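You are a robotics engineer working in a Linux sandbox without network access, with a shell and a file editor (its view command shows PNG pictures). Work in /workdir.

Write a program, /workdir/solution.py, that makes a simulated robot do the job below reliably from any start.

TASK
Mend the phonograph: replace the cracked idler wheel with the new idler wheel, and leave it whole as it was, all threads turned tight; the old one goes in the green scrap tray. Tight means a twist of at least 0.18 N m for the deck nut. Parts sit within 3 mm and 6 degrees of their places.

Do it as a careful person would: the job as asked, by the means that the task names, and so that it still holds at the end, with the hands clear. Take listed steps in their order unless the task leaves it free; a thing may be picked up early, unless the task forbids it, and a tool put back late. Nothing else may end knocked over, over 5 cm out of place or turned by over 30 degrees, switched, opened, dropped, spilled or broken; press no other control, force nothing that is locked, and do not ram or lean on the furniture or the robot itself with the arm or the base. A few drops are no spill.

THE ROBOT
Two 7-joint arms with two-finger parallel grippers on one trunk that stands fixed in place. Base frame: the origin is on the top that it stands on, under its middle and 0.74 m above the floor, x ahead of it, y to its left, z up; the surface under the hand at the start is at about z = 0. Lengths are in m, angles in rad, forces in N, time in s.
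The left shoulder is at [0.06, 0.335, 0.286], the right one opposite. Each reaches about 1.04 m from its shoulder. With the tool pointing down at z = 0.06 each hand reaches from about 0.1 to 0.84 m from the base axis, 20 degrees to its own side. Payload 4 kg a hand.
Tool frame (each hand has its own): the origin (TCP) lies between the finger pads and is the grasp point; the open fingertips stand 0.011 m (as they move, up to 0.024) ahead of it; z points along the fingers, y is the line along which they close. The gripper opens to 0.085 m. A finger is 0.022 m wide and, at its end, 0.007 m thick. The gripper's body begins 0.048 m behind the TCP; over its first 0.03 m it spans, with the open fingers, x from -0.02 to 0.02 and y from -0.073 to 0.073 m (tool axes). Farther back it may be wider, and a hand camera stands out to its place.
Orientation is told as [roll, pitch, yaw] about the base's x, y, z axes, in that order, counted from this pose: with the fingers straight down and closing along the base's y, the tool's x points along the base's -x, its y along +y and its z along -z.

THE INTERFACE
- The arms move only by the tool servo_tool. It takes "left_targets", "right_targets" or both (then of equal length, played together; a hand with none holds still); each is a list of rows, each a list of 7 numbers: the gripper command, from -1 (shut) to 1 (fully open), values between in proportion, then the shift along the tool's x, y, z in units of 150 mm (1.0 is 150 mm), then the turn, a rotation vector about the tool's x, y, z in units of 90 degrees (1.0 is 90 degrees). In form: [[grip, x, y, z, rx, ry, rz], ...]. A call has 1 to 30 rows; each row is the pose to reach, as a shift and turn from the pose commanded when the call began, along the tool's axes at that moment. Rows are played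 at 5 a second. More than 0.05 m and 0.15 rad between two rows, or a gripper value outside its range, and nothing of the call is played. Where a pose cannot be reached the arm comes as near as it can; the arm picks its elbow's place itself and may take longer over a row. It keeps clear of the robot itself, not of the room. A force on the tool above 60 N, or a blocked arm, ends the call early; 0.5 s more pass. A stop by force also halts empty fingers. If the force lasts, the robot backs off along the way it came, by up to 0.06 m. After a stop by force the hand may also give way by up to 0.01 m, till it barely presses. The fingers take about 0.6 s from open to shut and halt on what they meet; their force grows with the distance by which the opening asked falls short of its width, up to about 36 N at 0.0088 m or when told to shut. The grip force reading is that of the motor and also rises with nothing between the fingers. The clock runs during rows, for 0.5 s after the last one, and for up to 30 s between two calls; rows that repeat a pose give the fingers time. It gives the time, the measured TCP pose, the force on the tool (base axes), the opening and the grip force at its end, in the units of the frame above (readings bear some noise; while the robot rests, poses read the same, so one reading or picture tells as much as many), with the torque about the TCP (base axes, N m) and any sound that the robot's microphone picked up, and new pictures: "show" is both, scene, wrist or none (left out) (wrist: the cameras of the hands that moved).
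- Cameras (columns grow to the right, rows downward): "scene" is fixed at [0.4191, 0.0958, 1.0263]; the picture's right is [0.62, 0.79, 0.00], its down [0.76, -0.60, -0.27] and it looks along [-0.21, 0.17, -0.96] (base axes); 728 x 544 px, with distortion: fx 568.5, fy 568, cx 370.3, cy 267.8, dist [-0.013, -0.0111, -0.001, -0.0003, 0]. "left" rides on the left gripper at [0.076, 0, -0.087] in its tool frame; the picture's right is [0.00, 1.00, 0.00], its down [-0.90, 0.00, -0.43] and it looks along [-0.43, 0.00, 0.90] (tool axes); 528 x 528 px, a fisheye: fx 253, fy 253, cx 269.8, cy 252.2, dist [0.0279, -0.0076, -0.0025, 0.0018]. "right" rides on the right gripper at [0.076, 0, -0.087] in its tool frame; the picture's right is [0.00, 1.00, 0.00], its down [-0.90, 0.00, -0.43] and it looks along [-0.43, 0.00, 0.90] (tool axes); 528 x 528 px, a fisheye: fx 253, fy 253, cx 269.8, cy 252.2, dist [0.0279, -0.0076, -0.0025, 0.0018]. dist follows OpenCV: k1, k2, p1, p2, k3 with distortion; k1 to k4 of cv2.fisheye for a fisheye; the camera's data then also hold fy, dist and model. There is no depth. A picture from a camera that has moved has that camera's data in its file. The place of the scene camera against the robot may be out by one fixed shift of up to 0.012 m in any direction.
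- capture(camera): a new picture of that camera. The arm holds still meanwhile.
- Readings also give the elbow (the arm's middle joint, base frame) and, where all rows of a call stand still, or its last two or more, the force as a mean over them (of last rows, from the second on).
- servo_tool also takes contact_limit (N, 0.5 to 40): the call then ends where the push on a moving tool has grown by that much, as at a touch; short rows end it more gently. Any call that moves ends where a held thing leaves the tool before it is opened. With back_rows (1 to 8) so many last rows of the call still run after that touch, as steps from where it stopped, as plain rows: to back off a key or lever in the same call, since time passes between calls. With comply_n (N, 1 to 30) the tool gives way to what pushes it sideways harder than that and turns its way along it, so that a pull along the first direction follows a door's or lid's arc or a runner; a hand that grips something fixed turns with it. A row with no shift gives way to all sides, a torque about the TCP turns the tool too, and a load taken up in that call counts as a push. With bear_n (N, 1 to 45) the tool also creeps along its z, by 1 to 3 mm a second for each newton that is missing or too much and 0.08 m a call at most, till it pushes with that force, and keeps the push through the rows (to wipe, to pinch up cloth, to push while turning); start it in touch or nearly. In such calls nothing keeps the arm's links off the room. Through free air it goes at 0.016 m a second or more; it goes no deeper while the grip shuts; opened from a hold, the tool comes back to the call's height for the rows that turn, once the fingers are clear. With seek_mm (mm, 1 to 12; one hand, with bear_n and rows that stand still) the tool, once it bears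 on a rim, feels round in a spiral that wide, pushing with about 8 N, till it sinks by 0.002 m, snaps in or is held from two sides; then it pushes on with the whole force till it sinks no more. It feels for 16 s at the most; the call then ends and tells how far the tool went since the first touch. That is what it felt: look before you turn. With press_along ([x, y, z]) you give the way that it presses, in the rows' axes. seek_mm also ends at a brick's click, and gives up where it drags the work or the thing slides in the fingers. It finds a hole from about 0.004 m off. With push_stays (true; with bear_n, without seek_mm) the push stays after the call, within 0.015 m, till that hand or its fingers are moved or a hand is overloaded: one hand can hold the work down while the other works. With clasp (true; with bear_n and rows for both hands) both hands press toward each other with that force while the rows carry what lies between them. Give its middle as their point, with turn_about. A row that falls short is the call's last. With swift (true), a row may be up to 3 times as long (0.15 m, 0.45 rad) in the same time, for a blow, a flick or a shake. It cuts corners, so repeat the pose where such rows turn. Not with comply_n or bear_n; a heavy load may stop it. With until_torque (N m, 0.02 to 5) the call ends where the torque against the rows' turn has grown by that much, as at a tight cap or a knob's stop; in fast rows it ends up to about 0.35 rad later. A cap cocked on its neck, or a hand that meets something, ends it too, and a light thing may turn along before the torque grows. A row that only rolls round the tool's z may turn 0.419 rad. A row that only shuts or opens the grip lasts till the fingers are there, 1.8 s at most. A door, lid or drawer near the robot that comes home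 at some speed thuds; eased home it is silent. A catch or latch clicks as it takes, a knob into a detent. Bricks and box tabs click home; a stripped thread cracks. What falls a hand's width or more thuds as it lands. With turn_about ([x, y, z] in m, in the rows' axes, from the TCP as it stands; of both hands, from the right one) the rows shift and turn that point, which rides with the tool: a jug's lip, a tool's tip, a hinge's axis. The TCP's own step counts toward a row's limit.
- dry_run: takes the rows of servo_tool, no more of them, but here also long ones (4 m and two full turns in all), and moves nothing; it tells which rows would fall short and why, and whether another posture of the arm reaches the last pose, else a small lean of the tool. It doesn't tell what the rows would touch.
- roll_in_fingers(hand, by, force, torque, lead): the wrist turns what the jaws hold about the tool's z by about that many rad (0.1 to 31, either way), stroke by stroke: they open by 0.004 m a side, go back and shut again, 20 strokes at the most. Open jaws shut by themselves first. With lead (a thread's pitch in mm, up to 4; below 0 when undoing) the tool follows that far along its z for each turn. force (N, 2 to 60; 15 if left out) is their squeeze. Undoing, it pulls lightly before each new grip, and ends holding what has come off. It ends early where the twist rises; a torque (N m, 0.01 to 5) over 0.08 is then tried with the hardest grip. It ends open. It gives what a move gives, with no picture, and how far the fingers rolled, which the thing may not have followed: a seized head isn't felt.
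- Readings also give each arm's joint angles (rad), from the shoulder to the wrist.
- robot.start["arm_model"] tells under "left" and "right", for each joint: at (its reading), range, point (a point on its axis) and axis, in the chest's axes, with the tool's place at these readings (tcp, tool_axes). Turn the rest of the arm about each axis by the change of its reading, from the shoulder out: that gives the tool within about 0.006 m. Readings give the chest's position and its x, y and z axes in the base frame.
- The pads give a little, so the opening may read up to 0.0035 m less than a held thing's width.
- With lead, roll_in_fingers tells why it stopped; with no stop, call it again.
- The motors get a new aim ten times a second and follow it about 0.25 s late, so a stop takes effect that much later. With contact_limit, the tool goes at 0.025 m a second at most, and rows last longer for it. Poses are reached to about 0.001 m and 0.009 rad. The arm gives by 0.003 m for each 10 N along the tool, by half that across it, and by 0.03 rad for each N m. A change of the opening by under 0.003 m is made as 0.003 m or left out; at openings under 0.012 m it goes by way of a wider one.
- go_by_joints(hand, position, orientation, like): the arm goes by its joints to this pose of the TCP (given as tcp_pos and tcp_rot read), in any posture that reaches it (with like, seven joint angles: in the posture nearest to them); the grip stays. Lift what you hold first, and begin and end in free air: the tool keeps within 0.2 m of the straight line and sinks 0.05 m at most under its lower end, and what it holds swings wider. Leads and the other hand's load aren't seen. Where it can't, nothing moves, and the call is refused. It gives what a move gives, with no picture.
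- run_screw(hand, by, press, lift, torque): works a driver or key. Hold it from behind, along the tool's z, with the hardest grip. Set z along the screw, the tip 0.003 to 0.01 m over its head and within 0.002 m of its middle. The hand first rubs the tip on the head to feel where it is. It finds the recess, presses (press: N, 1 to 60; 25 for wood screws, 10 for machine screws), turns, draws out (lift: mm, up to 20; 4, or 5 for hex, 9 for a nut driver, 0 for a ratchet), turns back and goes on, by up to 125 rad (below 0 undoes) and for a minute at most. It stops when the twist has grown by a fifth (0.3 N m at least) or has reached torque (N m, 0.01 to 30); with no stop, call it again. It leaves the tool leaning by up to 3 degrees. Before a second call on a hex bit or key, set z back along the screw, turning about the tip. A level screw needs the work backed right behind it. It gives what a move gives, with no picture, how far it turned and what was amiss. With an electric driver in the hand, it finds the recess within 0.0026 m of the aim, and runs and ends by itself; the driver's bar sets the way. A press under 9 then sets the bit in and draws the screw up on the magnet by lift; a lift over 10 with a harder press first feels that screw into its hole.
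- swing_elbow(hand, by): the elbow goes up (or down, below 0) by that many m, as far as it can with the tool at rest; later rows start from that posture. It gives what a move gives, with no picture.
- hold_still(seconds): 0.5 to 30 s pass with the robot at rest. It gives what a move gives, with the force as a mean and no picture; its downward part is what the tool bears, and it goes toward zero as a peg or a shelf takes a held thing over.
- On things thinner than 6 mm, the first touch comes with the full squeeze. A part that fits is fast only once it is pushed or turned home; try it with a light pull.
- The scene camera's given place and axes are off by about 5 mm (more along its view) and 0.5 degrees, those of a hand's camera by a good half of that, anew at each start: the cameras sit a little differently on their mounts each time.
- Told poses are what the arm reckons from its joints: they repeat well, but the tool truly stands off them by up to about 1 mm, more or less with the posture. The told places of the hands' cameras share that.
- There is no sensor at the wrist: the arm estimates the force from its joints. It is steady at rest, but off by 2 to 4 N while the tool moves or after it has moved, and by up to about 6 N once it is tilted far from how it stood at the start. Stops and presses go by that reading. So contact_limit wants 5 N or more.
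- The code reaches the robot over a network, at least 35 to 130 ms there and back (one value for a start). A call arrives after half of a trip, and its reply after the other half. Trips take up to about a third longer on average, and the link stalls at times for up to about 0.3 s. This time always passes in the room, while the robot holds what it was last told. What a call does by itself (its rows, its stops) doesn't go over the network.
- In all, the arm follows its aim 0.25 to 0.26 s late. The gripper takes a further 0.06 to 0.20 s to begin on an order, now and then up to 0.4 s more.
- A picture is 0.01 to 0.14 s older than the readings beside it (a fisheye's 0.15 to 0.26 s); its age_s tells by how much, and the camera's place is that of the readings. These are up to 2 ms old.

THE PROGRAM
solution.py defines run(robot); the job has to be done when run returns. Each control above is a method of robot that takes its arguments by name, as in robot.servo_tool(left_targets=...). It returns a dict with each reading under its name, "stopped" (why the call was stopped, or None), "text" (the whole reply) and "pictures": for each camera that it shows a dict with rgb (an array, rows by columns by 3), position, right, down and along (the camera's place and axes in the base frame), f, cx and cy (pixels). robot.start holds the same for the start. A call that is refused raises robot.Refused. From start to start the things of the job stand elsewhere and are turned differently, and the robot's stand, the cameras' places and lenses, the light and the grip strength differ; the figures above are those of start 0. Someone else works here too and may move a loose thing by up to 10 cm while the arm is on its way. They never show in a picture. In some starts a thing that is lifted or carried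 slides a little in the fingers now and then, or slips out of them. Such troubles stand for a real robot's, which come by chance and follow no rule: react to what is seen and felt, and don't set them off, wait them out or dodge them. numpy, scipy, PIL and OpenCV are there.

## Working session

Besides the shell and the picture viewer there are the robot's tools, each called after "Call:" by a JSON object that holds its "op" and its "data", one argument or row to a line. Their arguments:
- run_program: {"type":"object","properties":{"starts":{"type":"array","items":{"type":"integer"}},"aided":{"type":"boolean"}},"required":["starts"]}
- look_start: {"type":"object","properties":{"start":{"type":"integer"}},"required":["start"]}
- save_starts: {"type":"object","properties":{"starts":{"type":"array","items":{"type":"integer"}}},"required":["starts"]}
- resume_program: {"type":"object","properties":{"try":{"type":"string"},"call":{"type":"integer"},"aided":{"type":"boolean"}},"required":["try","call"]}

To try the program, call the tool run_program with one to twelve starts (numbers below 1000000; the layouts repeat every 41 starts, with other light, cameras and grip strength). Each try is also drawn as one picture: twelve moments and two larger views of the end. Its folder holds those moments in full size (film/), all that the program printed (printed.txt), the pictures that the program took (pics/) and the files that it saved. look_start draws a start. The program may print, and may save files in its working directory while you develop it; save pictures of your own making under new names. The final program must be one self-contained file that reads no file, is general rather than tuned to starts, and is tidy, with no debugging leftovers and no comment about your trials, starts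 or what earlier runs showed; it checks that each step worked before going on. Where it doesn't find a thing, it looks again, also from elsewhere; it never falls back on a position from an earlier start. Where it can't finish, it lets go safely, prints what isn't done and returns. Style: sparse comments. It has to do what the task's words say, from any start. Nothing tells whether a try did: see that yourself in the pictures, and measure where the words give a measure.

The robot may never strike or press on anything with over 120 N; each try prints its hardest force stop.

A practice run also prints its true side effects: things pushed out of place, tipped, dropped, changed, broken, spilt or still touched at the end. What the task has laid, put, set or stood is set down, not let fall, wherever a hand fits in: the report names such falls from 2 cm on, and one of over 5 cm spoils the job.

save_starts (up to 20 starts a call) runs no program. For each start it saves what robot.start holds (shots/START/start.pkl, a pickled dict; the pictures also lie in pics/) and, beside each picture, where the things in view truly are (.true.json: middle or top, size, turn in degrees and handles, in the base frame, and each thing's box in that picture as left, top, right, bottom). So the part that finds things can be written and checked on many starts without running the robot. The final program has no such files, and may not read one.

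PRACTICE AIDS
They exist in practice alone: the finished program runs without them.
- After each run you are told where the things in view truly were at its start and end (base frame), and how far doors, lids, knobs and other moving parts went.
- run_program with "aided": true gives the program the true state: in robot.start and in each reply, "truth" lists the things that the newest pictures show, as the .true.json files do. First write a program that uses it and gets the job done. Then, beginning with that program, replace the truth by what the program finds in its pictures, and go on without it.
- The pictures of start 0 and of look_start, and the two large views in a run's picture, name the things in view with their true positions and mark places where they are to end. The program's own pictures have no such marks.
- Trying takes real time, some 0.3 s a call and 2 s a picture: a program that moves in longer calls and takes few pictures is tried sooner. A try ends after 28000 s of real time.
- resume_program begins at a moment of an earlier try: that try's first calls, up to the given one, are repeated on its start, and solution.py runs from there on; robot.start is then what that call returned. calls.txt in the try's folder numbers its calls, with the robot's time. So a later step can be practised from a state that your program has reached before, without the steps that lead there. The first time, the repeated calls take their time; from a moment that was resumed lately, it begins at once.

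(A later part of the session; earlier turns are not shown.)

```bash
cd /workdir; cat src/h_lost.py src/d_things.py
```

```text
# ---------------------------------------------------------------- a part that has fallen

LEVELS = (0.0, 0.004, 0.016, 0.021, 0.055, 0.059, 0.078)
STEEP_LEANS = np.radians(np.arange(-48, 69, 4))


@cache
def wires(part):
    """The lines that may show on a part: points, tangents, the normals of the two faces that meet there, and which are creases."""
    out = hoop(1.0, 0.0, 24)
    round_about, rows = np.cross(UP, out), []
    for radius, low, high in part.shape.drums:
        rows += [(radius * out + z * UP, round_about, out, way * UP, 1) for z, way in ((low, -1), (high, 1))]
        for z in np.linspace(low, high, 2 + int(np.clip(4 * (high - low) / radius, 1, 4)))[1:-1]:
            rows.append((radius * out + z * UP, UP, out @ turn(2, np.pi / 24), out @ turn(2, -np.pi / 24), 0))
    for radius, z, way in part.shape.marks:
        rows.append((radius * out[::2] + z * UP, round_about[::2], way * UP, way * UP, 1))
    if part.is_plate:
        for z, way in ((0.0, -1), (part.slab, 1)):
            rim = frame(*part.half, z, 24)
            out = np.sign(rim) * (abs(rim) == [*part.half, 1])
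            rows.append((rim, np.cross(UP, out), out, way * UP, 0))
    return np.concatenate([np.broadcast_arrays(*row) for row in rows], 1)


def hidden(view, points, solids):
    rays = view.camera()[0] - points
    rays /= np.linalg.norm(rays, axis=-1, keepdims=True)
    return (gaps(points + np.multiply.outer([0.008, 0.017, 0.028, 0.04, 0.052], rays), solids) < -0.001).any(0)


def showing(part, eye):
    """The points and tangents of those lines that show from this eye, all in the part's frame."""
    points, tangents, *normals, crease = wires(part)
    rays = (eye - points) / np.linalg.norm(eye - points, axis=1, keepdims=True)
    along, first, second = (np.sum(rays * vectors, 1) for vectors in (tangents, *normals))
    keep = ((first * second < 0) | (crease[:, 0] > 0) & (second > 0.25)) & (abs(along) < 0.9)
    x, y, z = np.moveaxis(points[keep] + np.multiply.outer([0.002, 0.005, 0.009, 0.014, 0.02], rays[keep]), -1, 0)
    clear = ~np.any([(np.hypot(x, y) < 0.97 * radius) & (z > low) & (z < high) for radius, low, high in part.shape.drums], (0, 1))
    return points[keep][clear], tangents[keep][clear]


def agreement(part, views, screens, feet, rots, slack):
    """For some like poses: how many of the part's lines the pictures show beyond chance, and which share of them."""
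    found = []
    for view in views:
        points, tangents = showing(part, (view.camera()[0] - feet[0]) @ rots[0])
        pixels = view.project(feet[:, None] + points @ np.swapaxes(rots, 1, 2))
        along = view.project(feet[0] + (points + 1e-4 * tangents) @ rots[0].T) - pixels[0]
        found.append(view.edge_at(pixels, along[:, ::-1] * [-1, 1], slack))
        if screens:
            found[-1][:, hidden(view, feet[0] + points @ rots[0].T, screens)] = np.nan
    found = np.hstack(found)
    seen = np.maximum(np.isfinite(found).sum(1), 0.5 * found.shape[1])
    return np.nansum(found - 0.35, 1) / seen * found.shape[1] / len(views), np.nansum(found, 1) / seen


def suspects(part, views, solids, around, reach):
    """The places where the pictures agree on something round of the part's size and colour, best first."""
    radius = part.shape.landmark[0]
    axis = np.arange(-reach, reach, 0.003)
    places = lattice(around[0] + axis, around[1] + axis, np.arange(0.004, 0.135, 0.003))
    toned, count = 0, 0
    for view in views:
        pixels = view.project(places)
        seen, tone = view.sees(pixels), view.tone(part.shape.tone).astype(np.float32)
        toned, count = toned + seen * view.read(cv2.dilate(tone, np.ones((2 * int(700 * radius) + 1,) * 2)), pixels), count + seen
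    places = places[toned > 0.35 * np.maximum(count, 2)]
    gap = np.minimum(gaps(places, solids), places[:, 2])
    places, rims = places[(gap > 0.003) & (gap < part.height + part.size / 2 + 0.008)], []
    for view in views:
        size = radius * view.lens["f"] / np.linalg.norm(places - view.camera()[0], axis=1)
        rim = view.project(places)[:, None] + np.multiply.outer(size, COMPASS)
        rims.append(view.edge_at(rim, COMPASS, 2 * int(np.clip(radius * 200, 1, 3)) + 1))
    rims = np.hstack(rims)
    score = np.nansum(rims, 1) / np.maximum(np.isfinite(rims).sum(1), 2 * len(COMPASS))
    while score.any():
        best = places[np.argmax(score)]
        yield best
        score[np.linalg.norm((places - best) * [1, 1, 0.5], axis=1) < max(radius, 0.008)] = 0


def attitudes(part, tilt):
    """Ways in which the part may lie at this tilt."""
    count = max(round(2 * np.pi * np.sin(tilt) / (0.22 if part.is_large else 0.5)), 1)
    yaws = np.arange(24) * np.pi / 24 if part.is_plate else [0.0]
    return [Rotation.from_rotvec(tilt * way).as_matrix() @ turn(2, yaw) for way in hoop(1.0, 0.0, count) for yaw in yaws]


def home_in(part, views, screens, foot, rot, resting):
    """Tries ever closer poses round the best so far; a resting part keeps its tilt. Gives their agreement and the pose."""
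    random, spread = np.random.default_rng(0), 0.005 if part.is_large else 0.002
    tip, pivot = 0.0 if resting else min(2 * spread / part.size, 0.2), part.shape.landmark[1] * UP
    spin = 0.05 if part.is_plate else 0.2 * np.hypot(*rot[:2, 2])
    steps = random.standard_normal((160, 6)) * [spread, spread, 2 * spread, tip, tip, spin]
    for slack in (15, 9, 9, 5, 5, 3, 3, 1, 1, 1)[0 if part.is_large else 3:]:
        steps[0] = 0
        rots = Rotation.from_rotvec(steps[:, 3:]).as_matrix() @ rot
        scores, _ = agreement(part, views, screens, foot + steps[:, :3] + (rot - rots) @ pivot, rots, slack)
        best = steps[np.argsort(-scores)[:16]]
        turned = Rotation.from_rotvec(best[:, 3:].mean(0)).as_matrix() @ rot
        foot, rot = foot + best[:, :3].mean(0) + (rot - turned) @ pivot, turned
        steps = random.standard_normal((160, 16)) @ (best - best.mean(0)) * 0.3
    score, share = agreement(part, views, screens, foot[None], rot[None], 1)
    return score[0], share[0], foot, rot


def best_first(guesses):
    return sorted(guesses, key=lambda guess: -guess[0])


def locate(bench, part, views, around, reach):
    """Guesses at how the part lies, each at another place and the best first: score, foot and axes."""
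    if len(views) < 2:
        return []
    shape, solids = part.shape, bench.solids(without=[part])
    screens = [solid for solid in solids if max(solid[2][:2]) + solid[3] > 0.04]
    marked = list(islice(suspects(part, views, solids, around, reach), 6 if part.is_plate else 12))
    nearby = lattice(*[[0] if part.is_plate else [0, -0.0025, 0.0025]] * 2, [0, -0.005, 0.005, -0.01, 0.01])
    propped = (0.2, 0.4, 0.6) if part.is_large else [tilt for tilt in (0.5, 1.0, 2.1, 2.6) if tilt < shape.rests[-1]]
    guesses = []
    for tilt in (*shape.rests, *propped):
        resting, starts = tilt in shape.rests, []
        for place in marked:
            tried = []
            for rot in attitudes(part, tilt):
                feet = place + nearby - shape.landmark[1] * rot[:, 2]
                scores, _ = agreement(part, views, screens, feet, rot[None], 15 if part.is_large else 5)
                tried.append((scores.max(), feet[np.argmax(scores)], rot))
            starts += best_first(tried)[:3 if resting else 1]
        for _, foot, rot in best_first(starts)[:9 if resting else 3]:
            score, share, foot, rot = home_in(part, views, screens, foot, rot, resting)
            body = foot + wires(part)[0] @ rot.T
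            core = foot + (wires(part)[0] * [0.8, 0.8, 0.4] + 0.3 * part.height * UP) @ rot.T
            gap = min(gaps(body, solids).min(), body[:, 2].min())
            score *= (1.0 if resting else 0.8) * ramp(share, 0.36, 0.46) * ramp(np.mean(gaps(core, solids) < 0), 0.5, 0.15)
            guesses.append((score * np.interp(abs(gap), [0.0015, 0.005, 0.018], [1, 0.55, 0]), foot, rot))
    DBG["guesses"], DBG["sus"] = best_first(guesses), marked
    apart = []
    for guess in best_first(guesses):
        if all(np.linalg.norm(guess[1] - other[1]) > 0.03 for other in apart):
            apart.append(guess)
    return apart


def on_pin(bench, part, views):
    """Whether the pictures show that the part has fallen back onto its pin."""
    seat = bench.seat_of(part) + [0, 0, THREAD * (part.fastening == "thread"), 0]
    tone, points = part.pattern[0]
    fits = [fit_part(part, view, seat, 0.003) for view in views if top_view([view], tone, carry(seat, points), 1.0).mean() > 0.85]
    return sum(support > 0.55 and np.linalg.norm((pose - seat)[:2]) < 0.002 for pose, support in fits) >= 2


def lay(bench, part, foot, rot):
    """Notes where the lost part has been found, at the exact height of what it lies on if that is known."""
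    if rot[:2, 0] @ turn(2, part.lost[3])[:2, 0] < 0:
        rot = rot @ turn(2, np.pi)
    upright = rot[2, 2] > 0.9995
    low = foot[2] + (0.0 if upright else np.min(wires(part)[0] @ rot[2]))
    below = (foot + part.height / 2 * rot[:, 2]) * [1, 1, 0]
    levels = [level for level in LEVELS if abs(level - low) < 0.004 and free_places(bench, part, level)(below, 0)]
    if levels:
        foot = foot + (levels[-1] - low) * UP
    if levels and upright:
        part.pose = np.array([*foot, np.arctan2(rot[1, 0], rot[0, 0]) if part.is_plate else part.lost[3]])
    else:
        part.lie = foot, rot
    part.lost = None


def pinches(foot, axis, radius, low, high):
    """Poses of the tool whose fingers close across a drum with this axis, with their costs, and their fingertips' corners."""
    yaws = np.arctan2(axis[1], axis[0]) + np.arange(0, 2 * np.pi, np.pi / 8 if abs(axis[2]) > 0.997 else np.pi)
    yaw, lean, aside, depth = lattice(yaws, STEEP_LEANS, [-0.009, -0.005, 0, 0.005, 0.009], [-0.001, 0.002, 0.005, 0.008]).T
    rot, tip = tool_axes(yaw, lean), fingertip(2 * radius)
    pos = foot + (low + high) / 2 * axis - aside[:, None] * rot[..., 0] - (tip - depth)[:, None] * rot[..., 2]
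    x, _, z = np.moveaxis((foot + np.linspace(low + 0.001, high - 0.001, 5)[:, None] * axis - pos[:, None]) @ rot, -1, 0)
    bite = np.minimum(0.011 - abs(x), tip - z)
    cost = np.where(bite.max(1) > 0.0025, 3 * ramp(bite, 0.005, 0).mean(1) + 2 * ramp(bite.max(1), 0.006, 0.0025) + lean**2, np.inf)
    return pos, rot, cost, np.array([[-0.011, 0, tip], [0.011, 0, tip]])


def releases(shape, tilt, axes, loads, tips):
    """For some grips: what it costs to let go at each lean, best so that the part ends upright or nearer to that."""
    up = tool_axes(0.0, STEEP_LEANS)[:, 2].T
    left = abs(wrap(np.arctan2(axes[:, :1], -axes[:, 2:]) - STEEP_LEANS))
    cost = np.where(left < shape.topple + 0.036, 1.5 * left / (shape.topple + 0.036), np.inf)
    for rest in shape.rests[1:]:
        cost = np.minimum(cost, np.where(abs(left - rest) < 0.3, (5 if rest < tilt - 0.4 else 10) + 5 * abs(left - rest), 14))
    load, balls = (loads @ up).min(1), hand_balls(0.04)[PADS:]
    fall, hand = load - (tips @ up).min(0), (balls[:, :3] @ up - balls[:, 3:]).min(0)
    able = (fall < 0.012) & (hand > load - np.maximum(fall, 0) + 0.002)
    return np.where(able, cost + ramp(fall, 0, 0.008) + STEEP_LEANS**2 + 2 * ramp(STEEP_LEANS, 0.7, 1.2), np.inf)


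def rescue_grips(bench, part, foot, rot, active):
    """Yields the best grips on a fallen part: cost, hand, its copy for that grip, the tool's pose, and the lean to let go at."""
    body = foot + wires(part)[0][::3] @ rot.T
    level, middle = body[:, 2].min(), (body.min(0) + body.max(0)) / 2
    bulk = middle * [1, 1, 0], UP, np.linalg.norm((body - middle)[:, :2], axis=1).max(), level, middle[2]
    for base, axis, radius, low, high in [(foot, rot[:, 2], *drum) for drum in part.shape.drums] + [bulk]:
        if 2 * radius > FULL_OPENING:
            continue
        pos, tool, cost, tips = pinches(base, axis, radius, low, high)
        keep = np.isfinite(cost) & (pos[:, 2] + (tool[:, 2] @ tips.T).min(1) > level + 0.001)
        pos, tool, cost = pos[keep], tool[keep], cost[keep]
        endings = releases(part.shape, np.arccos(np.clip(rot[2, 2], -1, 1)), axis @ tool, (body - pos[:, None]) @ tool, tips)
        cost = cost + endings.min(1, initial=np.inf) + 11 * (axis is UP)  # a grip on its bulk only brings it into the open
        for hand, slack in product(HANDS, (0.014, 0.007)):
            held = replace(part, width=2 * radius, slack=slack)
            solids = bench.solids(hand, [part]) + fallen_solids(part, foot, rot)
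            posture, pads, _ = clearance(hand, pos, tool, held.width + 0.002, solids)
            able = np.flatnonzero(np.isfinite(cost + posture) & (pads > 0))
            total = cost[able] + lift_cost(hand, held, pos[able], tool[able], level, solids) + 150 * (0.014 - slack)
            seen = set()
            for i, value in sorted(zip(able, total + 0.7 * (hand != active)), key=lambda grip: grip[1]):
                if np.isfinite(value) and tool[i].tobytes() not in seen:
                    seen.add(tool[i].tobytes())
                    yield value, hand, held, (pos[i], tool[i]), STEEP_LEANS[np.argmin(endings[i])]


def plan_rescue(bench, part, active):
    """Plans to pick up a part that lies askew or hemmed in, and to stand it on a free place."""
    foot, rot = part.lie or (part.pose[:3], turn(2, part.pose[3]))
    grips = sorted(rescue_grips(bench, part, foot, rot, active), key=lambda grip: grip[0])
    tries = product(grips[:8] + grips[8::len(grips) // 20 + 1], (0.06, 0.025, 0.012))
    for (_, hand, held, (pos, tool), lean), margin in sorted(tries, key=lambda pair: pair[0][0] - 50 * pair[1]):
        ending = tool_axes(0.0, lean)
        load = (foot + wires(part)[0][::3] @ rot.T - pos) @ tool
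        tip = ending[2] @ [-0.011 * np.sign(lean), 0, fingertip(held.width)]
        base = min(np.min(load @ ending[2]), tip)
        held = replace(held, hold=max(tip - base, 0.001))
        heading = ending @ tool.T @ rot
        grip_turn = -np.arctan2(heading[1, 0], heading[0, 0])
        taker = (hand, -0.6) if heading[2, 2] < 0.5 else None
        berth = find_berth(bench, held, hand, lean, grip_turn, twist_for(hand, pos, stance(tool)[0]), taker, margin)
        if berth is not None and has_way(hand, held, (pos, tool), grasp_pose(held, berth, berth[3] + grip_turn, lean),
                                         bench.solids(hand, [part]), load):
            resting = np.r_[ending[:2] @ load.mean(0), base] @ ending
            return Plan(hand, lean, grip_turn, berth, "table", pinch=(held, (pos, tool), resting, load))
    return None


DBG = {}
# ---------------------------------------------------------------- the things
# The case's frame lies on the table under the spindle, with x toward the tonearm.

HIDDEN = np.nan
ORIGIN = np.zeros(4)
ALL_YAWS = np.radians(np.arange(-180, 180, 4))
STUDS = [(-0.087, 0.077), (0.087, -0.077)]
PIN = (0.053, 0.0)
CASE_FLOOR, TRAY_FLOOR = 0.021, 0.004
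PITCH, THREAD = 0.001, 0.006
STUD_HEIGHT = 0.0165


def sheet(across, up):
    """Points on the leaflet's sloping page; up runs from 0 at its foot to 1 at its top."""
    return np.array([[x, -0.0965 + 0.16 * s, round(0.265 * s, 3)] for x, s in lattice(across, up)])


CASE_PATTERN = [
    ("red", lattice([0.113, 0.12, 0.153], np.linspace(-0.09, 0.09, 7), [0.055])),
    ("plain", lattice(np.linspace(-0.085, 0.075, 5), np.linspace(-0.075, 0.075, 4), [0.06])),
    ("not plain", frame(0.116, 0.106, 0.06)),
    ("not red", lattice([0.175], np.linspace(-0.09, 0.09, 5), [0.0])),
]
TRAY_PATTERN = [("green", frame(0.044, 0.044, 0.02)), ("not green", frame(0.058, 0.058, 0.02))]
LEAFLET_PATTERN = [
    ("pale", sheet([-0.2, 0.2], [0.04, 0.25, 0.5, 0.75, 0.96])),
    ("plain", sheet(np.linspace(-0.18, 0.18, 7), [0.04, 0.96])),
    ("not wood", sheet(np.linspace(-0.16, 0.16, 5), [0.25, 0.5, 0.75])),
    ("not plain", sheet(np.linspace(-0.18, 0.18, 5), [-0.05, 1.06])),
    *(("wood", sheet([side], [0.1, 0.25, 0.5, 0.75, 0.96])) for side in (-0.23, 0.23)),
]
CASE_OUTSIDE = rectangle((-0.11, 0.16), (-0.1, 0.1), 0.0, 0.053, REDDER)
CASE_INSIDE = rectangle((-0.0986, 0.0986), (-0.0888, 0.0888), 0.055, 0.0212, LIGHTER)


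@dataclass(eq=False)
class Shape:
    """A part as it may show from any side."""
    drums: list             # radius, from height, to height
    marks: list             # circles on its faces: radius, height, 1 if they face up and -1 if down
    landmark: tuple         # radius and height of something round that gives it away
    tone: str
    rests: tuple = (0.0,)   # the tilts at which it can lie on a level top
    topple: float = 0.0     # let go at up to this tilt, it falls upright


@dataclass(eq=False)
class Part:
    name: str
    shape: Shape
    seat: tuple             # its foot in the case's frame
    radius: float
    slab: float             # height of its widest piece
    height: float
    width: float            # across the place where it is gripped
    hold: float             # the fingertips above its foot
    entry: float            # height above the seat at which it meets its pin
    edges: np.ndarray       # those that show where it lies loose
    seated_edges: np.ndarray
    pattern: list
    fastening: str = "none"
    half: tuple = (0.0, 0.0)
    sides: int = 24         # flats of the place where it is gripped
    slack: float = 0.014    # by which the fingers open wider than that
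    pose: np.ndarray = None
    seated: bool = True
    lie: tuple = None       # its foot and axes, if it is not upright
    lost: np.ndarray = None  # its last known pose, if it has to be sought
    berth: np.ndarray = None
    undone: float = 0.0
    lifts_case: bool = False
    failed: list = field(default_factory=list)

    @property
    def is_plate(self):
        return self.half[0] > 0

    @property
    def size(self):
        return max(self.radius, *self.half)

    @property
    def is_large(self):
        return self.size > 0.05

    @property
    def screwed_on(self):
        return self.seated and self.fastening == "thread"

    @property
    def opening(self):
        return self.width + self.slack

    @property
    def grip_turns(self):
        return (np.arange(self.sides) + 0.5) * 2 * np.pi / self.sides

    def outline(self):
        return frame(*self.half, 0.0, 9) * 1.04 if self.is_plate else hoop(self.radius, 0.0, 20)


def make_parts():
    none = np.zeros((0, 9))
    cap = circle(0.0144, 0.0, 0.0122, GREYER)
    ring = np.vstack([circle(0.019, 0.0, 0.016, YELLOWER), circle(0.0123, 0.016, 0.016, DARKER)])
    mat = circle(0.0808, 0.0158, 0.0158, DARKER)
    platter = np.vstack([mat, circle(0.0121, 0.034, 0.034, LIGHTER), circle(0.0038, 0.034, 0.034, DARKER)])
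    nut = np.vstack([circle(0.0123, 0.0048, 0.015, YELLOWER), circle(0.0031, 0.015, 0.015, DARKER)])
    plate = rectangle((-0.105, 0.105), (-0.095, 0.095), 0.0, 0.004, LIGHTER)
    deck = np.vstack([plate, circle(0.0046, 0.0175, 0.0175, DARKER)])
    keeper = np.vstack([circle(0.0078, 0.0097, 0.0097, ANY_STEP), circle(0.0079, 0.0, HIDDEN, ANY_STEP)])
    disc = circle(0.0168, 0.0068, 0.0068, LIGHTER)
    hub = np.vstack([disc, circle(0.0078, 0.0068, 0.018, YELLOWER), circle(0.0032, 0.018, 0.018, DARKER)])

    def spot(tone, radius, z, clear):
        return [(tone, hoop(radius, z)), ("wood", hoop(clear, 0.0))]

    squat = 0.0, np.pi / 2, np.pi
    shapes = {
        "cap": Shape([(0.0144, 0, 0.0125)], [(0.0037, 0, -1)], (0.013, 0.007), "plain", squat, 0.6),
        "ring": Shape([(0.019, 0, 0.016)], [(0.0123, 0, -1), (0.0123, 0.016, 1)], (0.016, 0.008), "yellow", squat[:2], 0.6),
        "platter": Shape([(0.085, 0, 0.016), (0.0121, 0.016, 0.034)], [(0.0808, 0.016, 1), (0.0038, 0.034, 1)],
                         (0.0121, 0.034), "plain"),
        "nut": Shape([(0.0126, 0.0048, 0.015), (0.0067, 0, 0.0048)], [(0.0031, 0, -1), (0.0031, 0.015, 1)],
                     (0.0115, 0.009), "yellow", squat, 0.3),
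        "deck": Shape([(0.018, 0.004, 0.0175)], [(0.0046, 0.0175, 1)], (0.0046, 0.0175), "pale"),
        "keeper": Shape([(0.0079, 0, 0.0097)], [(0.003, 0, -1)], (0.007, 0.005), "plain", squat, 0.5),
        "wheel": Shape([(0.0238, 0, 0.007), (0.0078, 0.007, 0.018)],
                       [(0.0168, 0.007, 1), (0.0078, 0.007, 1), (0.0032, 0.018, 1), *((r, 0, -1) for r in (0.0168, 0.0078, 0.0032))],
                       (0.018, 0.005), "yellow", (0.0, 2.54, np.pi), 0.9),
    }
    wheel = dict(shape=shapes["wheel"], seat=(*PIN, 0.025), radius=0.024, slab=0.007, height=0.018, width=0.0156, hold=0.0095,
                 entry=0.0246, seated_edges=disc)
    parts = [
        Part("spindle cap", shapes["cap"], (0, 0, 0.096), 0.0145, 0.015, 0.015, 0.0284, 0.002, 0.0095, cap, none,
             spot("plain", 0.009, 0.008, 0.028), "snap"),
        Part("adaptor ring", shapes["ring"], (0, 0, 0.078), 0.019, 0.016, 0.016, 0.0373, 0.003, 0.018, ring,
             circle(0.019, 0.0, HIDDEN, YELLOWER), spot("yellow", 0.016, 0.016, 0.036), sides=12),
        Part("platter", shapes["platter"], (0, 0, 0.062), 0.085, 0.016, 0.034, 0.023, 0.018, 0.0435, platter, mat,
             spot("plain", 0.072, 0.016, 0.102), sides=8),
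        *(Part(name, shapes["nut"], (*stud, 0.059), 0.013, 0.015, 0.015, 0.025, 0.003, 0.012, nut, nut,
               spot("yellow", 0.008, 0.012, 0.026), "thread") for name, stud in zip(("rear nut", "front nut"), STUDS)),
        Part("deck plate", shapes["deck"], (0, 0, 0.055), 0.0, 0.004, 0.018, 0.0352, 0.006, 0.0505, deck, plate,
             [("not wood", frame(0.097, 0.087, 0.004)), ("pale", hoop(0.05, 0.004)), ("wood", frame(0.114, 0.104, 0.004))],
             half=(0.105, 0.095), sides=12),
        Part("keeper cap", shapes["keeper"], (*PIN, 0.0435), 0.008, 0.01, 0.01, 0.0158, 0.002, 0.006, keeper, none,
             spot("pale", 0.004, 0.009, 0.017), "snap"),
        Part("old wheel", edges=hub, **wheel,
             pattern=[("pale", hoop(0.013, 0.007)), ("yellow", hoop(0.005, 0.014)), ("not plain", hoop(0.021, 0.007))]),
        Part("new wheel", edges=np.vstack([hub, circle(0.0238, 0.0, 0.007, GREYER)]), seated=False, **wheel,
             pattern=[("dark", hoop(0.0205, 0.007)), ("pale", hoop(0.013, 0.007)), ("yellow", hoop(0.003, 0.012)),
                      ("wood", hoop(0.036, 0.0))]),
    ]
    return {part.name: part for part in parts}
```

```bash
cd /workdir; sed -n 1,330p src/i_job.py
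```

```text
# ---------------------------------------------------------------- the job

STRIP_ORDER = ("spindle cap", "adaptor ring", "platter", "rear nut", "front nut", "deck plate", "keeper cap")
TOUCH, HOLD_DOWN, HARDEST_PULL, HARDEST_PUSH = 8.0, 25.0, 40.0, 46.0
PROBES = np.vstack([np.zeros((2, 3)), hoop(0.002, 0.0, 4)])
SLANTS = [(1.5, 0.11), (1.5, -0.11), (0.0, -0.11), (0.0, 0.11), (-1.5, 0.11), (-1.5, -0.11)]
SEARCH_SPOTS = np.vstack([np.zeros(3), hoop(0.24, 0.0, 6), hoop(0.1, 0.0, 5)])
SURE = 5.0
DECK_TURNS = np.radians([0.8, -0.8, 1.6, -1.6, 2.4, -2.4])


class Job:
    def __init__(self, robot):
        self.robot = robot
        self.bench = Bench()
        self.arms = {hand: Arm(robot, hand) for hand in HANDS}
        self.arm = None
        self.held = self.foot = self.load = self.origin = self.heading = None

    # -- getting about

    def use(self, hand):
        arm, other = self.arms[hand], self.arms[OTHER[hand]]
        if not other.folded:
            self.arm = other
            self.go(other.ready, FULL_OPENING)
            other.fold()
        if arm.folded:
            arm.unfold()
        self.arm = arm

    def go(self, pose, opening=None):
        if not self.gets_to(pose, opening):
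            raise Mishap(f"the {self.arm.hand} hand finds no way")

    def gets_to(self, pose, opening):
        """Travels clear of everything, with what the hand holds."""
        arm, part, load = self.arm, self.held, self.load
        self.heading = arm.hand, *pose
        if part is None:
            arm.raise_elbow()
            arm.opening, load = opening, None
        arrived = arm.travel(pose, part.width if part else opening, self.bench.solids(arm.hand, [part]), load)
        self.check_grip()
        return arrived

    def foot_now(self):
        return self.arm.pose[0] + self.arm.pose[1] @ self.foot

    def is_holding(self):
        return self.held is not None and abs(self.arm.width - self.held.width) < 0.004

    def check_grip(self):
        if self.held is not None and not self.is_holding():
            raise Mishap(f"the {self.held.name} is no longer in the hand")

    # -- looking

    def without_arms(self, views):
        for view, arm in product(views, self.arms.values()):
            view.hide_arm(arm.hand, arm.joints)
        return views

    def survey(self):
        """Raises both hands and finds the case, the leaflet, the tray and the new wheel from above."""
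        bench, wheel, first = self.bench, self.bench.parts["new wheel"], self.robot.start["pictures"]
        wide = self.without_arms([View(first["scene"]), *(arm.look(first[hand]) for hand, arm in self.arms.items())])
        for arm in self.arms.values():
            azimuth, radius = bearing(arm.hand, arm.aim[0])
            inward = max(radius - 0.5, 0) * np.array([np.cos(azimuth), np.sin(azimuth), 0])
            arm.shift((0.42 - arm.aim[0][2]) * UP - inward)
        self.unfold_both()
        wide += self.without_arms([View(self.robot.capture(camera="scene")["pictures"]["scene"])])
        views = self.without_arms([arm.look() for arm in self.arms.values()])
        lookouts = product((0.38, 0.26), ([0.45, 0.0, 0], [0.25, 0.0, 0], [0.45, 0.45, 0], [0.15, 0.6, 0]), HANDS)
        while True:
            if bench.case is None:
                bench.case = best_sweep(views, CASE_PATTERN, (0.35, 0), 0.6, 0.006, ALL_YAWS, 0.75)
            if bench.tray is None:
                bench.tray = find_tray(views, (0.3, 0), 0.7)
            if bench.case is not None:
                bench.leaflet = find_leaflet(bench, wide + views)
                wheel.pose = best_sweep(views, wheel.pattern, bench.case, 0.55, 0.002, (0.0,), 0.55, free_places(bench, wheel, 0.0))
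            if all(pose is not None for pose in (bench.case, bench.tray, wheel.pose)):
                return wide + views
            height, spot, hand = next(lookouts, (None, None, None))
            if hand is None:
                raise Trouble("the phonograph, the tray or the new wheel is not to be seen")
            self.use(hand)
            views += self.views_of(np.multiply(spot, [1, self.arm.side, 1]), [(height, 0.0)])

    def unfold_both(self):
        waiting = sorted(self.arms.values(), key=lambda arm: arm.side * arm.pose[0][1])
        for _ in range(5):
            arm = waiting.pop(0)
            try:
                arm.unfold()
            except Mishap:
                waiting.append(arm)
            if not waiting:
                return
        raise Trouble("the arms cannot be raised")

    def views_of(self, spot, stands):
        """Yields a picture of the spot for each stand of the hand that can be reached."""
        for stand in stands:
            pose = vantage(self.bench, self.arm.hand, spot, *stand)
            if pose is not None and self.gets_to(pose, FULL_OPENING):
                yield from self.without_arms([self.arm.look()])

    def calibrate(self, hand):
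        """Finds how the hand's camera sits on its mount from pictures of the case taken all round."""
        bench = self.bench
        self.use(hand)
        way = np.sign(twist_for(hand, self.arm.aim[0], stance(self.arm.aim[1])[0]))
        views = []
        for aside, height, twist in ((0.07, 0.28, 1.7), (0, 0.16, 1.7), (-0.07, 0.2, 0.0), (0, 0.15, 0.0), (0, 0.16, -1.7)):
            views += self.views_of(carry(bench.case, [0.01 + aside, 0, 0]), [(height, way * twist)])
        edges = bench.case_edges()
        for view in views:
            start = snap(view, edges, bench.case, 0.021, 0.0015, np.radians(np.arange(-4, 5)))
            pose, mount, support = refine(views, edges, start, [0.01, 0.01, 0, 0.05], [0.003] * 3 + [0.006] * 3, (10, 7, 4, 2, 1.5))
            if support > 0.6:
                bench.case, self.arm.mount = pose, mount
                for fitted in views:
                    fitted.mount = mount
                return views
        raise Trouble(f"the {hand} camera does not show the phonograph clearly")

    def prepare(self):
        bench = self.bench
        views = self.survey()
        for hand in sorted(HANDS, key=lambda hand: -abs(bearing(hand, bench.case)[1] - 0.45)):
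            views += self.calibrate(hand)
        bench.chart(views)
        for name in ("deck plate", "platter"):
            part = bench.parts[name]
            above = [other for other in bench.parts.values() if other.seat[2] > part.seat[2]]
            plan = choose(bench, part, "table", self.arm.hand, above)
            if plan is None:
                raise Trouble(f"there is no place for the {name}")
            part.berth = plan.target

    def sight_case(self, view):
        """Updates the case's pose from this picture, or from others if it is not where it was."""
        bench = self.bench
        pose = fit_case(bench, view, bench.case)
        if pose is not None:
            bench.case = pose
            return
        for view in self.views_of(bench.case, [(0.3, 0.0), (0.3, 1.5), (0.3, -1.5)]):
            for guess in (bench.case, best_sweep([view], CASE_PATTERN, bench.case, 0.2, 0.004, ALL_YAWS, 0.6)):
                pose = None if guess is None else fit_case(bench, view, guess)
                if pose is not None:
                    bench.case = pose
                    raise Mishap("the phonograph had to be sought")
        raise Trouble("the phonograph is not to be seen")

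    def sight_tray(self, view):
        bench = self.bench
        pose = find_tray([view], bench.tray, 0.13)
        if pose is not None:
            bench.tray = pose
            return
        for view in self.views_of(bench.tray, [(0.3, 0.0), (0.3, 1.5), (0.3, -1.5)]):
            pose = find_tray([view], bench.tray, 0.3)
            if pose is not None:
                bench.tray = pose
                raise Mishap("the tray had to be sought")
        raise Trouble("the tray is not to be seen")

    def sight_part(self, part):
        """Updates the part's pose from a picture; it must still be near enough for the plan."""
        bench, view = self.bench, self.arm.look()
        expected = bench.pose_of(part)
        if part.seated:
            self.sight_case(view)
            if part.screwed_on:
                pose, support = fit_part(part, view, bench.pose_of(part), 0.002)
                if support > 0.5:
                    bench.case[:2] += (pose - bench.pose_of(part))[:2]
        else:
            pose, support = fit_part(part, view, expected)
            part.pose = pose if support > 0.6 else seek_part(bench, part, view, expected, 0.15)
            if part.pose is None:
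                part.lost = expected
                raise Mishap(f"the {part.name} is gone from its place")
        change = bench.pose_of(part) - expected
        if np.linalg.norm(change[:3]) > 0.012 or abs(wrap(change[3])) > 0.15:
            raise Mishap(f"the {part.name} is not where it was")

    def search(self, part):
        """Looks for a lost part round its last known place and then farther off, and closely at whatever seems to be it."""
        bench, best = self.bench, (0.0,)
        part.seated, part.pose, part.lie, part.undone = False, None, None, 0.0
        for spot in part.lost[:3] + SEARCH_SPOTS:
            views = self.look_round(spot, 0.19, SLANTS[:4])
            hints = locate(bench, part, views, spot, 0.2)[:3]
            elsewhere = hints and hints[0][0] > SURE and np.linalg.norm(hints[0][1] - bench.seat_of(part)[:3]) > 0.009
            if not elsewhere and on_pin(bench, part, views):
                part.seated, part.undone, part.lost = True, THREAD * (part.fastening == "thread"), None
                return
            for score, foot, _ in hints:
                if score > max(hints[0][0] / 2, 1.0):
                    views = self.look_round(foot, max(foot[2] + 0.07 + part.size, 0.11), SLANTS)
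                    best = best_first([best, *locate(bench, part, views, foot, 0.04)])[0]
            if best[0] > SURE:
                break
        if best[0] < SURE / 2:
            raise Trouble(f"the {part.name} is not to be seen")
        lay(bench, part, *best[1:])

    def look_round(self, spot, height, slants):
        self.use(min(HANDS, key=lambda hand: abs(bearing(hand, spot)[1] - 0.45) + 0.15 * (hand != self.arm.hand)))
        return list(self.views_of(spot, [(height, *slant) for slant in slants]))

    # -- handling

    def sink(self, part, pos, rot, above, tolerance):
        """Sinks the open fingers round the part."""
        arm = self.arm
        arm.settle(pos + above * UP, rot)
        arm.shift(-above * UP, 0.004, contact_limit=TOUCH)
        if arm.pose[0][2] > pos[2] + tolerance:
            raise Mishap(f"the fingers meet something at the {part.name}")

    def take(self, part, plan):
        arm, bench = self.arm, self.bench
        strokes = stroke_range(bench, arm.hand, part, plan.lean)[:2] if part.screwed_on else None

        def yaw():
            return strokes[0] if strokes else bench.pose_of(part)[3] + plan.turn

        pos, rot = grasp_pose(part, bench.pose_of(part), yaw(), plan.lean)
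        self.go((pos + LOOK_HEIGHT * UP, rot), part.opening)
        self.sight_part(part)
        pose = bench.pose_of(part)
        self.origin = part.lost = None if part.seated else pose
        self.sink(part, *grasp_pose(part, pose, yaw(), plan.lean), part.height - part.hold + 0.004, 0.002)
        self.foot = (pose[:3] - arm.pose[0]) @ arm.pose[1] * [1, 0, 1]
        if strokes:
            self.unscrew(part, plan.lean, strokes[1] - strokes[0])
        else:
            with self.case_held_down(plan.brace) if plan.brace else nullcontext():
                self.lift(part, part.entry * part.seated + 0.006)
        part.pose = np.array([*self.foot_now(), stance(arm.pose[1])[0] - plan.turn])
        part.seated, part.lost, part.berth, part.lifts_case, self.held = False, None, None, False, part
        self.load = (carry(part.pose, part.outline()) - arm.pose[0]) @ arm.pose[1]
        self.check_grip()

    @contextmanager
    def case_held_down(self, brace):
        """Has the other hand bear on the phonograph meanwhile."""
        arm, helper = self.arm, self.arms[OTHER[self.arm.hand]]
        solids = self.bench.solids(helper.hand) + arm_solids(arm.hand, arm.joints, arm.width)
        hover = brace[0] + BRACE_RUN * brace[1][:, 2], brace[1]
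        helper.unfold()
        helper.opening, way_back = 0.0, []
        try:
            if not helper.travel(brace, 0.0, solids):
                raise Mishap("the other hand does not get to the phonograph")
            way_back = [hover, brace]
            if not helper.play(line(helper.aim, hover, 0.005), contact_limit=12):
                raise Mishap("the other hand meets something")
            helper.shift(-0.016 * UP, 0.002, contact_limit=TOUCH)
            if not any(push > HOLD_DOWN for push in helper.build_up(-0.003, 12)):
                raise Mishap("the other hand does not bear on the phonograph")
            yield
        finally:
            for pose in way_back:
                helper.play(line(helper.aim, pose, 0.008))
            if not helper.travel(helper.ready, 0.0, solids):
                raise Trouble("the other hand finds no way back")
            helper.fold()

    def lift(self, part, height):
        arm = self.arm
        arm.grip(0.0)
        if abs(arm.width - part.width) > 0.004:
            part.lost = self.bench.pose_of(part)
            raise Mishap(f"the fingers missed the {part.name}")
        start = arm.aim
        if part.seated and part.fastening == "snap":
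            free = self.pull_off(part)
        else:
            free = arm.shift(height * UP, 0.005, contact_limit=14) or arm.width < part.width - 0.004
        if not free:
            if arm.width > part.width - 0.004:
                arm.play(line(arm.aim, start, 0.003), contact_limit=30)
            raise Mishap(f"the {part.name} does not come off")

    def pull_off(self, part):
        """Pulls ever harder and tells whether the part came free; notes it if the case rises with it."""
        arm = self.arm
        arm.sounds.clear()
        level = arm.pose[0][2]
        for push in arm.build_up(0.002, 11):
            risen = arm.pose[0][2] > level + 0.0015
            if risen or push < -HARDEST_PULL:
                break
        free = arm.heard("pop") or risen and push > -7 and arm.width > part.width - 0.004
        part.lifts_case |= risen and not free
        return free

    def unscrew(self, nut, lean, stroke):
        arm = self.arm
        lead = PITCH * stroke / (2 * np.pi)
        for _ in range(int((THREAD + 3 * PITCH) / lead)):
            arm.opening = 0.0
            turned = arm.twirl(self.foot, lean, -stroke, -lead)
            if not turned or abs(arm.width - nut.width) > 0.003:
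                raise Mishap(f"the {nut.name} does not turn")
            nut.undone += lead
            if nut.undone > THREAD + 0.4 * PITCH:
                start = arm.aim
                if arm.shift(0.004 * UP, 0.001, contact_limit=7) and arm.shift(0.008 * UP, 0.003, contact_limit=TOUCH):
                    nut.undone = 0.0
                    return
                if abs(arm.width - nut.width) > 0.004:
                    return
                arm.settle(*start)
                nut.undone -= PITCH
            arm.opening = nut.width + 0.009
            arm.twirl(self.foot, lean, stroke)
        raise Mishap(f"the {nut.name} does not come off")

    def over(self, pose, height, plan):
        """The tool's pose at which the held part stands this high above that pose."""
        rot = tool_axes(pose[3] + plan.turn, plan.lean)
        return pose[:3] + height * UP - rot @ self.foot, rot
```

```bash
cd /workdir; sed -n 330,600p src/i_job.py; cat /tmp/t4.py; cat dev/p3.py
```

```text
        return pose[:3] + height * UP - rot @ self.foot, rot

    def let_go(self):
        arm, part = self.arm, self.held
        self.held = None
        arm.grip(part.opening)
        arm.shift((part.height + 0.008) * UP, 0.012)

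    def set_down(self, part, plan):
        arm = self.arm
        if plan.goal == "tray":
            self.go(self.over(plan.target, 0.09, plan))
            view = arm.look()
            view.hide(arm.pose[0] + self.load @ arm.pose[1].T)
            self.sight_tray(view)
            plan.target[:2] = self.bench.tray[:2]
        self.go(self.over(plan.target, 0.014, plan))
        arm.shift(-0.026 * UP, 0.0022, contact_limit=6)
        self.check_grip()
        foot = self.foot_now()
        if abs(foot[2] - plan.target[2]) > 0.009:
            if plan.goal == "table":
                self.bench.bins.append(post(ORIGIN, foot[:2], 0.02, 0.003))
            raise Mishap(f"the {part.name} does not stand on the {plan.goal}")
        part.pose = np.array([*foot[:2], *plan.target[2:]])
        self.let_go()
        if plan.goal == "tray":
            self.check_tray(part)

    def check_tray(self, part):
        self.arm.shift(0.03 * UP)
        self.sight_tray(self.arm.look())
        self.sight_part(part)
        if np.linalg.norm((part.pose - self.bench.tray)[:2]) > 0.03:
            raise Mishap(f"the {part.name} lies beside the tray")

    def sight_grip(self, part, view, plan):
        """Finds how the part sits in the fingers, and blanks it out of the picture."""
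        arm = self.arm
        expected = np.array([*self.foot_now(), stance(arm.pose[1])[0] - plan.turn])
        pose, support = fit_held(part, view, expected)
        view.hide(carry(expected, np.vstack([part.outline() - 0.005 * UP, part.outline() + part.height * UP])))
        if support < 0.5:
            return
        change = pose - expected
        if np.linalg.norm(change[:2]) > 0.003:
            raise Mishap(f"the {part.name} has shifted in the fingers")
        if change[2] < -0.0027:
            self.foot = self.foot + change[2] * arm.pose[1][2]
            self.load = self.load + change[2] * arm.pose[1][2]
        if part.is_plate:
            plan.turn -= change[3]

    def fit(self, part, plan):
        arm, bench = self.arm, self.bench
        strokes = stroke_range(bench, arm.hand, part, plan.lean)[:2] if part.fastening == "thread" else None
        spin = 0.0 if part.is_plate else (strokes[1] - plan.turn if strokes else plan.target[3]) - bench.case[3]
        for probe in PROBES:
            self.go(self.over(bench.seat_of(part) + [0, 0, 0, spin], max(LOOK_HEIGHT, part.entry + 0.016), plan))
            view = arm.look()
            self.sight_grip(part, view, plan)
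            if not part.is_large:
                self.sight_case(view)
            arm.sounds.clear()
            if self.thread_on(part, bench.seat_of(part) + [*probe, spin], plan):
                break
        else:
            raise Mishap(f"the {part.name} does not go onto its pin")
        part.seated = True
        if strokes:
            part.undone, self.held = THREAD, None
            self.screw_down(part, plan.lean, *strokes)
            self.held = part
        foot = self.foot_now()
        self.let_go()
        if part.fastening == "snap" and not arm.heard("snap"):
            self.press_home(part, foot, plan.lean)

    def thread_on(self, part, seat, plan):
        """Lowers the part over its pin, feeling round for the way in if it lands on top, and tells whether it went down."""
        arm = self.arm
        rest = {"none": 0.0, "snap": 0.001, "thread": THREAD}[part.fastening]
        down = rest + min(0.004, (part.entry - rest) / 2)

        def height():
            self.check_grip()
            return self.foot_now()[2] - seat[2]

        def lower():
            arm.shift((rest - 0.006 - height()) * UP, 0.002, contact_limit=TOUCH)

        arm.settle(*self.over(seat, part.entry + 0.005, plan))
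        lower()
        if height() > max(down, part.entry - 0.003):
            arm.feel_round()
            if rest + 0.002 < height() < part.entry - 0.002:
                lower()
        for angle in DECK_TURNS if part.is_plate else ():
            if down < height() < STUD_HEIGHT + 0.005:
                arm.shift((STUD_HEIGHT + 0.003 - height()) * UP, 0.004)
                arm.twirl(self.foot, plan.lean, wrap(stance(arm.aim[1])[0] - plan.turn - seat[3] - angle))
                lower()
        if height() < down:
            return True
        arm.shift((part.entry + 0.008 - height()) * UP, 0.004)
        return False

    def press_home(self, part, foot, lean):
        """Pushes on the part's top with the shut fingertips till it snaps."""
        arm = self.arm
        rot = arm.aim[1]
        arm.grip(0.0)
        tip = [-0.011 * np.sign(lean), 0, fingertip(0.0)]
        arm.settle(foot + (part.height + 0.004) * UP - rot @ tip, rot)
        arm.shift(-0.012 * UP, 0.002, contact_limit=TOUCH)
        touch = arm.pose
        for _ in range(12):
            if arm.heard("snap") or arm.force[2] > HARDEST_PUSH or arm.pose[0][2] < touch[0][2] - 0.004:
                break
            arm.shift(-0.003 * UP, 0.001, rest=1)
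        arm.play(line(arm.aim, (touch[0] + 0.012 * UP, rot), 0.006))
        if not arm.heard("snap"):
            raise Mishap(f"the {part.name} does not snap home")

    def screw_down(self, nut, lean, low, high):
        """Runs the nut down in quick strokes, and tries to tighten it whenever the twist rises."""
        arm = self.arm
        turns, thread_turns = 0.0, THREAD / PITCH
        while turns < thread_turns + 2.5:
            angle, push = high - low, 0.0008 * (turns < 1.4)
            arm.opening = 0.0
            free = arm.twirl(self.foot, lean, angle, min(PITCH * angle / (2 * np.pi), nut.undone) + push,
                             until_torque=0.25 if turns > thread_turns - 1.4 else 0.45)
            if abs(arm.width - nut.width) > 0.003 or not (free or "torque" in arm.stopped):
                raise Mishap(f"the {nut.name} does not turn")
            if not free:
                angle = angle / 2 + wrap(high - stance(arm.pose[1])[0] - angle / 2)
            turns += angle / (2 * np.pi)
            nut.undone = max(THREAD - PITCH * turns, 0.0)
            arm.opening = nut.width + 0.009
            arm.twirl(self.foot, lean, -angle, -push)
            if not free or turns > thread_turns + 0.4:
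                arm.settle(*grasp_pose(nut, self.bench.pose_of(nut), high, lean))
                tight, angle = self.tighten(lean, min(high - low, 0.9))
                if tight and nut.undone > 1.2 * PITCH:
                    raise Mishap(f"the {nut.name} jams on its thread")
                if tight:
                    nut.undone = 0.0
                    return
                turns += angle / (2 * np.pi)
                arm.opening = nut.width + 0.009
                arm.twirl(self.foot, lean, -angle)
        nut.undone = THREAD
        raise Mishap(f"the {nut.name} does not take its thread")

    def tighten(self, lean, most):
        """Turns in small steps till the shut fingers ride up the nut's corners, which takes about 0.4 N m."""
        arm = self.arm
        arm.grip(0.0)
        narrowest, angle = arm.width, 0.0
        while angle < most and arm.width < narrowest + 0.00065:
            arm.twirl(self.foot, lean, 0.07)
            narrowest, angle = min(narrowest, arm.width), angle + 0.07
        return arm.width >= narrowest + 0.00065, angle

    def rescue(self, part, plan):
        """Stands a fallen part on the table; it has to be looked at afterwards."""
        held, (pos, rot), foot, load = plan.pinch
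        self.go((pos + LOOK_HEIGHT * UP, rot), held.opening)
        part.lost = np.array([*pos + rot @ foot, stance(rot)[0] - plan.turn])
        self.sink(held, pos, rot, 0.025, 0.003)
        self.arm.grip(0.0)
        if self.arm.width > 0.006:
            held.width = float(self.arm.width)
        self.lift(held, LOOK_HEIGHT)
        part.pose = part.lie = None
        self.held, self.foot, self.load, self.origin = held, foot, load, None
        self.check_grip()
        self.set_down(held, plan)
        part.lost = held.pose

    def bring(self, name, goal):
        """Brings a part to its seat, the tray or the table, trying anew after a mishap."""
        bench, part, plan = self.bench, self.bench.parts[name], None
        for _ in range(14):
            try:
                if part.lost is not None:
                    self.search(part)
                plan = None if part.lie else choose(bench, part, goal, self.arm.hand)
                if plan is None and not part.seated:
                    plan = plan_rescue(bench, part, self.arm.hand)
                if plan is None:
                    break
                self.use(plan.hand)
                if plan.pinch:
                    self.rescue(part, plan)
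                    continue
                self.preview(part, plan)
                self.take(part, plan)
                if plan.goal == "seat":
                    self.fit(part, plan)
                else:
                    self.set_down(part, plan)
                if plan.goal == goal:
                    return
            except Mishap as mishap:
                print(f"Trying again: {mishap}.")
                part.failed.append(self.heading)
                self.recover(part, plan)
        raise Trouble(f"the {name} could not be brought to the {goal}")

    def preview(self, part, plan):
        """Looks at the case beforehand if the part will hide it."""
        if plan.goal == "seat" and part.is_large:
            pos, rot = grasp_pose(part, plan.target, plan.target[3] + plan.turn, plan.lean)
            self.go((pos + 0.07 * UP, rot), FULL_OPENING)
            self.sight_case(self.arm.look())

    def recover(self, part, plan):
        """Ends with the hand empty and raised; a part that it had held has to be sought."""
        arm, held = self.arm, self.held
        for margin in (0.025, None, 0.012, 0.012):
            if self.is_holding():
                twist = twist_for(arm.hand, arm.pose[0], stance(arm.pose[1])[0])
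                berth = find_berth(self.bench, held, arm.hand, plan.lean, plan.turn, twist, margin=margin) if margin else self.origin
                if berth is not None:
                    with suppress(Mishap):
                        self.set_down(held, Plan(arm.hand, plan.lean, plan.turn, berth, "table"))
        if self.is_holding():
            raise Trouble(f"there is no place for the {part.name}")
        if held is not None:
            part.lost = np.array([*self.foot_now(), stance(arm.pose[1])[0] - plan.turn])
        self.held = None
        arm.grip(min(arm.width + 0.012, FULL_OPENING))
        arm.shift(0.025 * UP, 0.012)

    def withdraw(self):
        """Takes the hand away; if it still holds a part, it lowers that onto whatever lies below first."""
        arm = self.arm
        if self.held is not None:
            arm.shift(-(self.foot_now()[2] + 0.005) * UP, 0.004, contact_limit=TOUCH)
            self.let_go()
        if arm is not None:
            self.go(arm.ready, min(arm.width, FULL_OPENING))


def run(robot):
    job = Job(robot)
    steps = [(name, "table") for name in STRIP_ORDER] + [("old wheel", "tray"), ("new wheel", "seat")]
    steps += [(name, "seat") for name in reversed(STRIP_ORDER)]
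    try:
        job.prepare()
        while steps:
            job.bring(*steps[0])
            steps.pop(0)
    except (Trouble, robot.Refused) as trouble:
        print(f"Stopped: {trouble}. Not done:", ", ".join(f"{name} to the {goal}" for name, goal in steps))
    try:
        job.withdraw()
    except (Trouble, robot.Refused) as trouble:
        print(f"The hand could not be taken away: {trouble}.")
exec(open('/workdir/dev/lib.py').read())
ims=[]
for run,ns,p,name in (('030_start124',[318, 320, 322, 324],[0.538,-0.417,0.012],'keeper cap'),('030_start117',[183, 185, 187, 189],[0.286,-0.116,0.008],'front nut')):
    b=rbench(run,ns[0]); part=b.parts[name]; part.seated,part.pose=False,None; vs=[rv(run,n) for n in ns]
    for v in vs: ims.append(crop(v,p,50,3))
    sol=b.solids(without=[part]); print('gap',gaps(np.array(p),sol),'leaflet',b.leaflet)
    s=list(islice(suspects(part,vs,sol,np.array(p),0.2),200)); print([(k,((q-p)*1e3).round()) for k,q in enumerate(s) if np.linalg.norm(q-p)<0.015])
    print([(round(g[0],1),g[1].round(3)) for g in locate(b,part,vs,np.array(p),0.02)])
save('t',tile(ims,4))
exec(open('dev/p1.py').read().split("if __name__")[0])
WALLS=int(sys.argv[1])
def one(s):
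    b=mkbench(s); t0=time.time(); out=[]
    if WALLS: b.bins=b.bins+b.walls()
    active=min(HANDS,key=lambda h:abs(bearing(h,b.case)[1]-.45))
    for n in ('deck plate','platter'):
        p=b.parts[n]; plan=choose(b,p,'table',active,[q for q in b.parts.values() if q.seat[2]>p.seat[2]])
        if plan is None: return f'{s} NO BERTH {n}'
        p.berth=plan.target
    for n,goal in SEQ:
        p=b.parts[n]
        for tries in range(4):
            plan=choose(b,p,goal,active)
            if plan is None: return f'{s} '+' '.join(out)+f' NONE {n}'
            active=plan.hand; p.seated=plan.goal=='seat'; p.pose=plan.target; p.berth=None
            out.append(f"{n[0]+n.split()[-1][0]}{active[0].upper()}{'' if plan.lean==0 else round(np.degrees(plan.lean))}{'*' if plan.goal!=goal else ''}")
            if plan.goal==goal: break
        else: out.append('!LOOP')
    return f'{s} '+' '.join(out)
import multiprocessing as mp
with mp.get_context('fork').Pool(2) as P:
    for l in P.imap(one,range(41)): print(l,flush=True)
```

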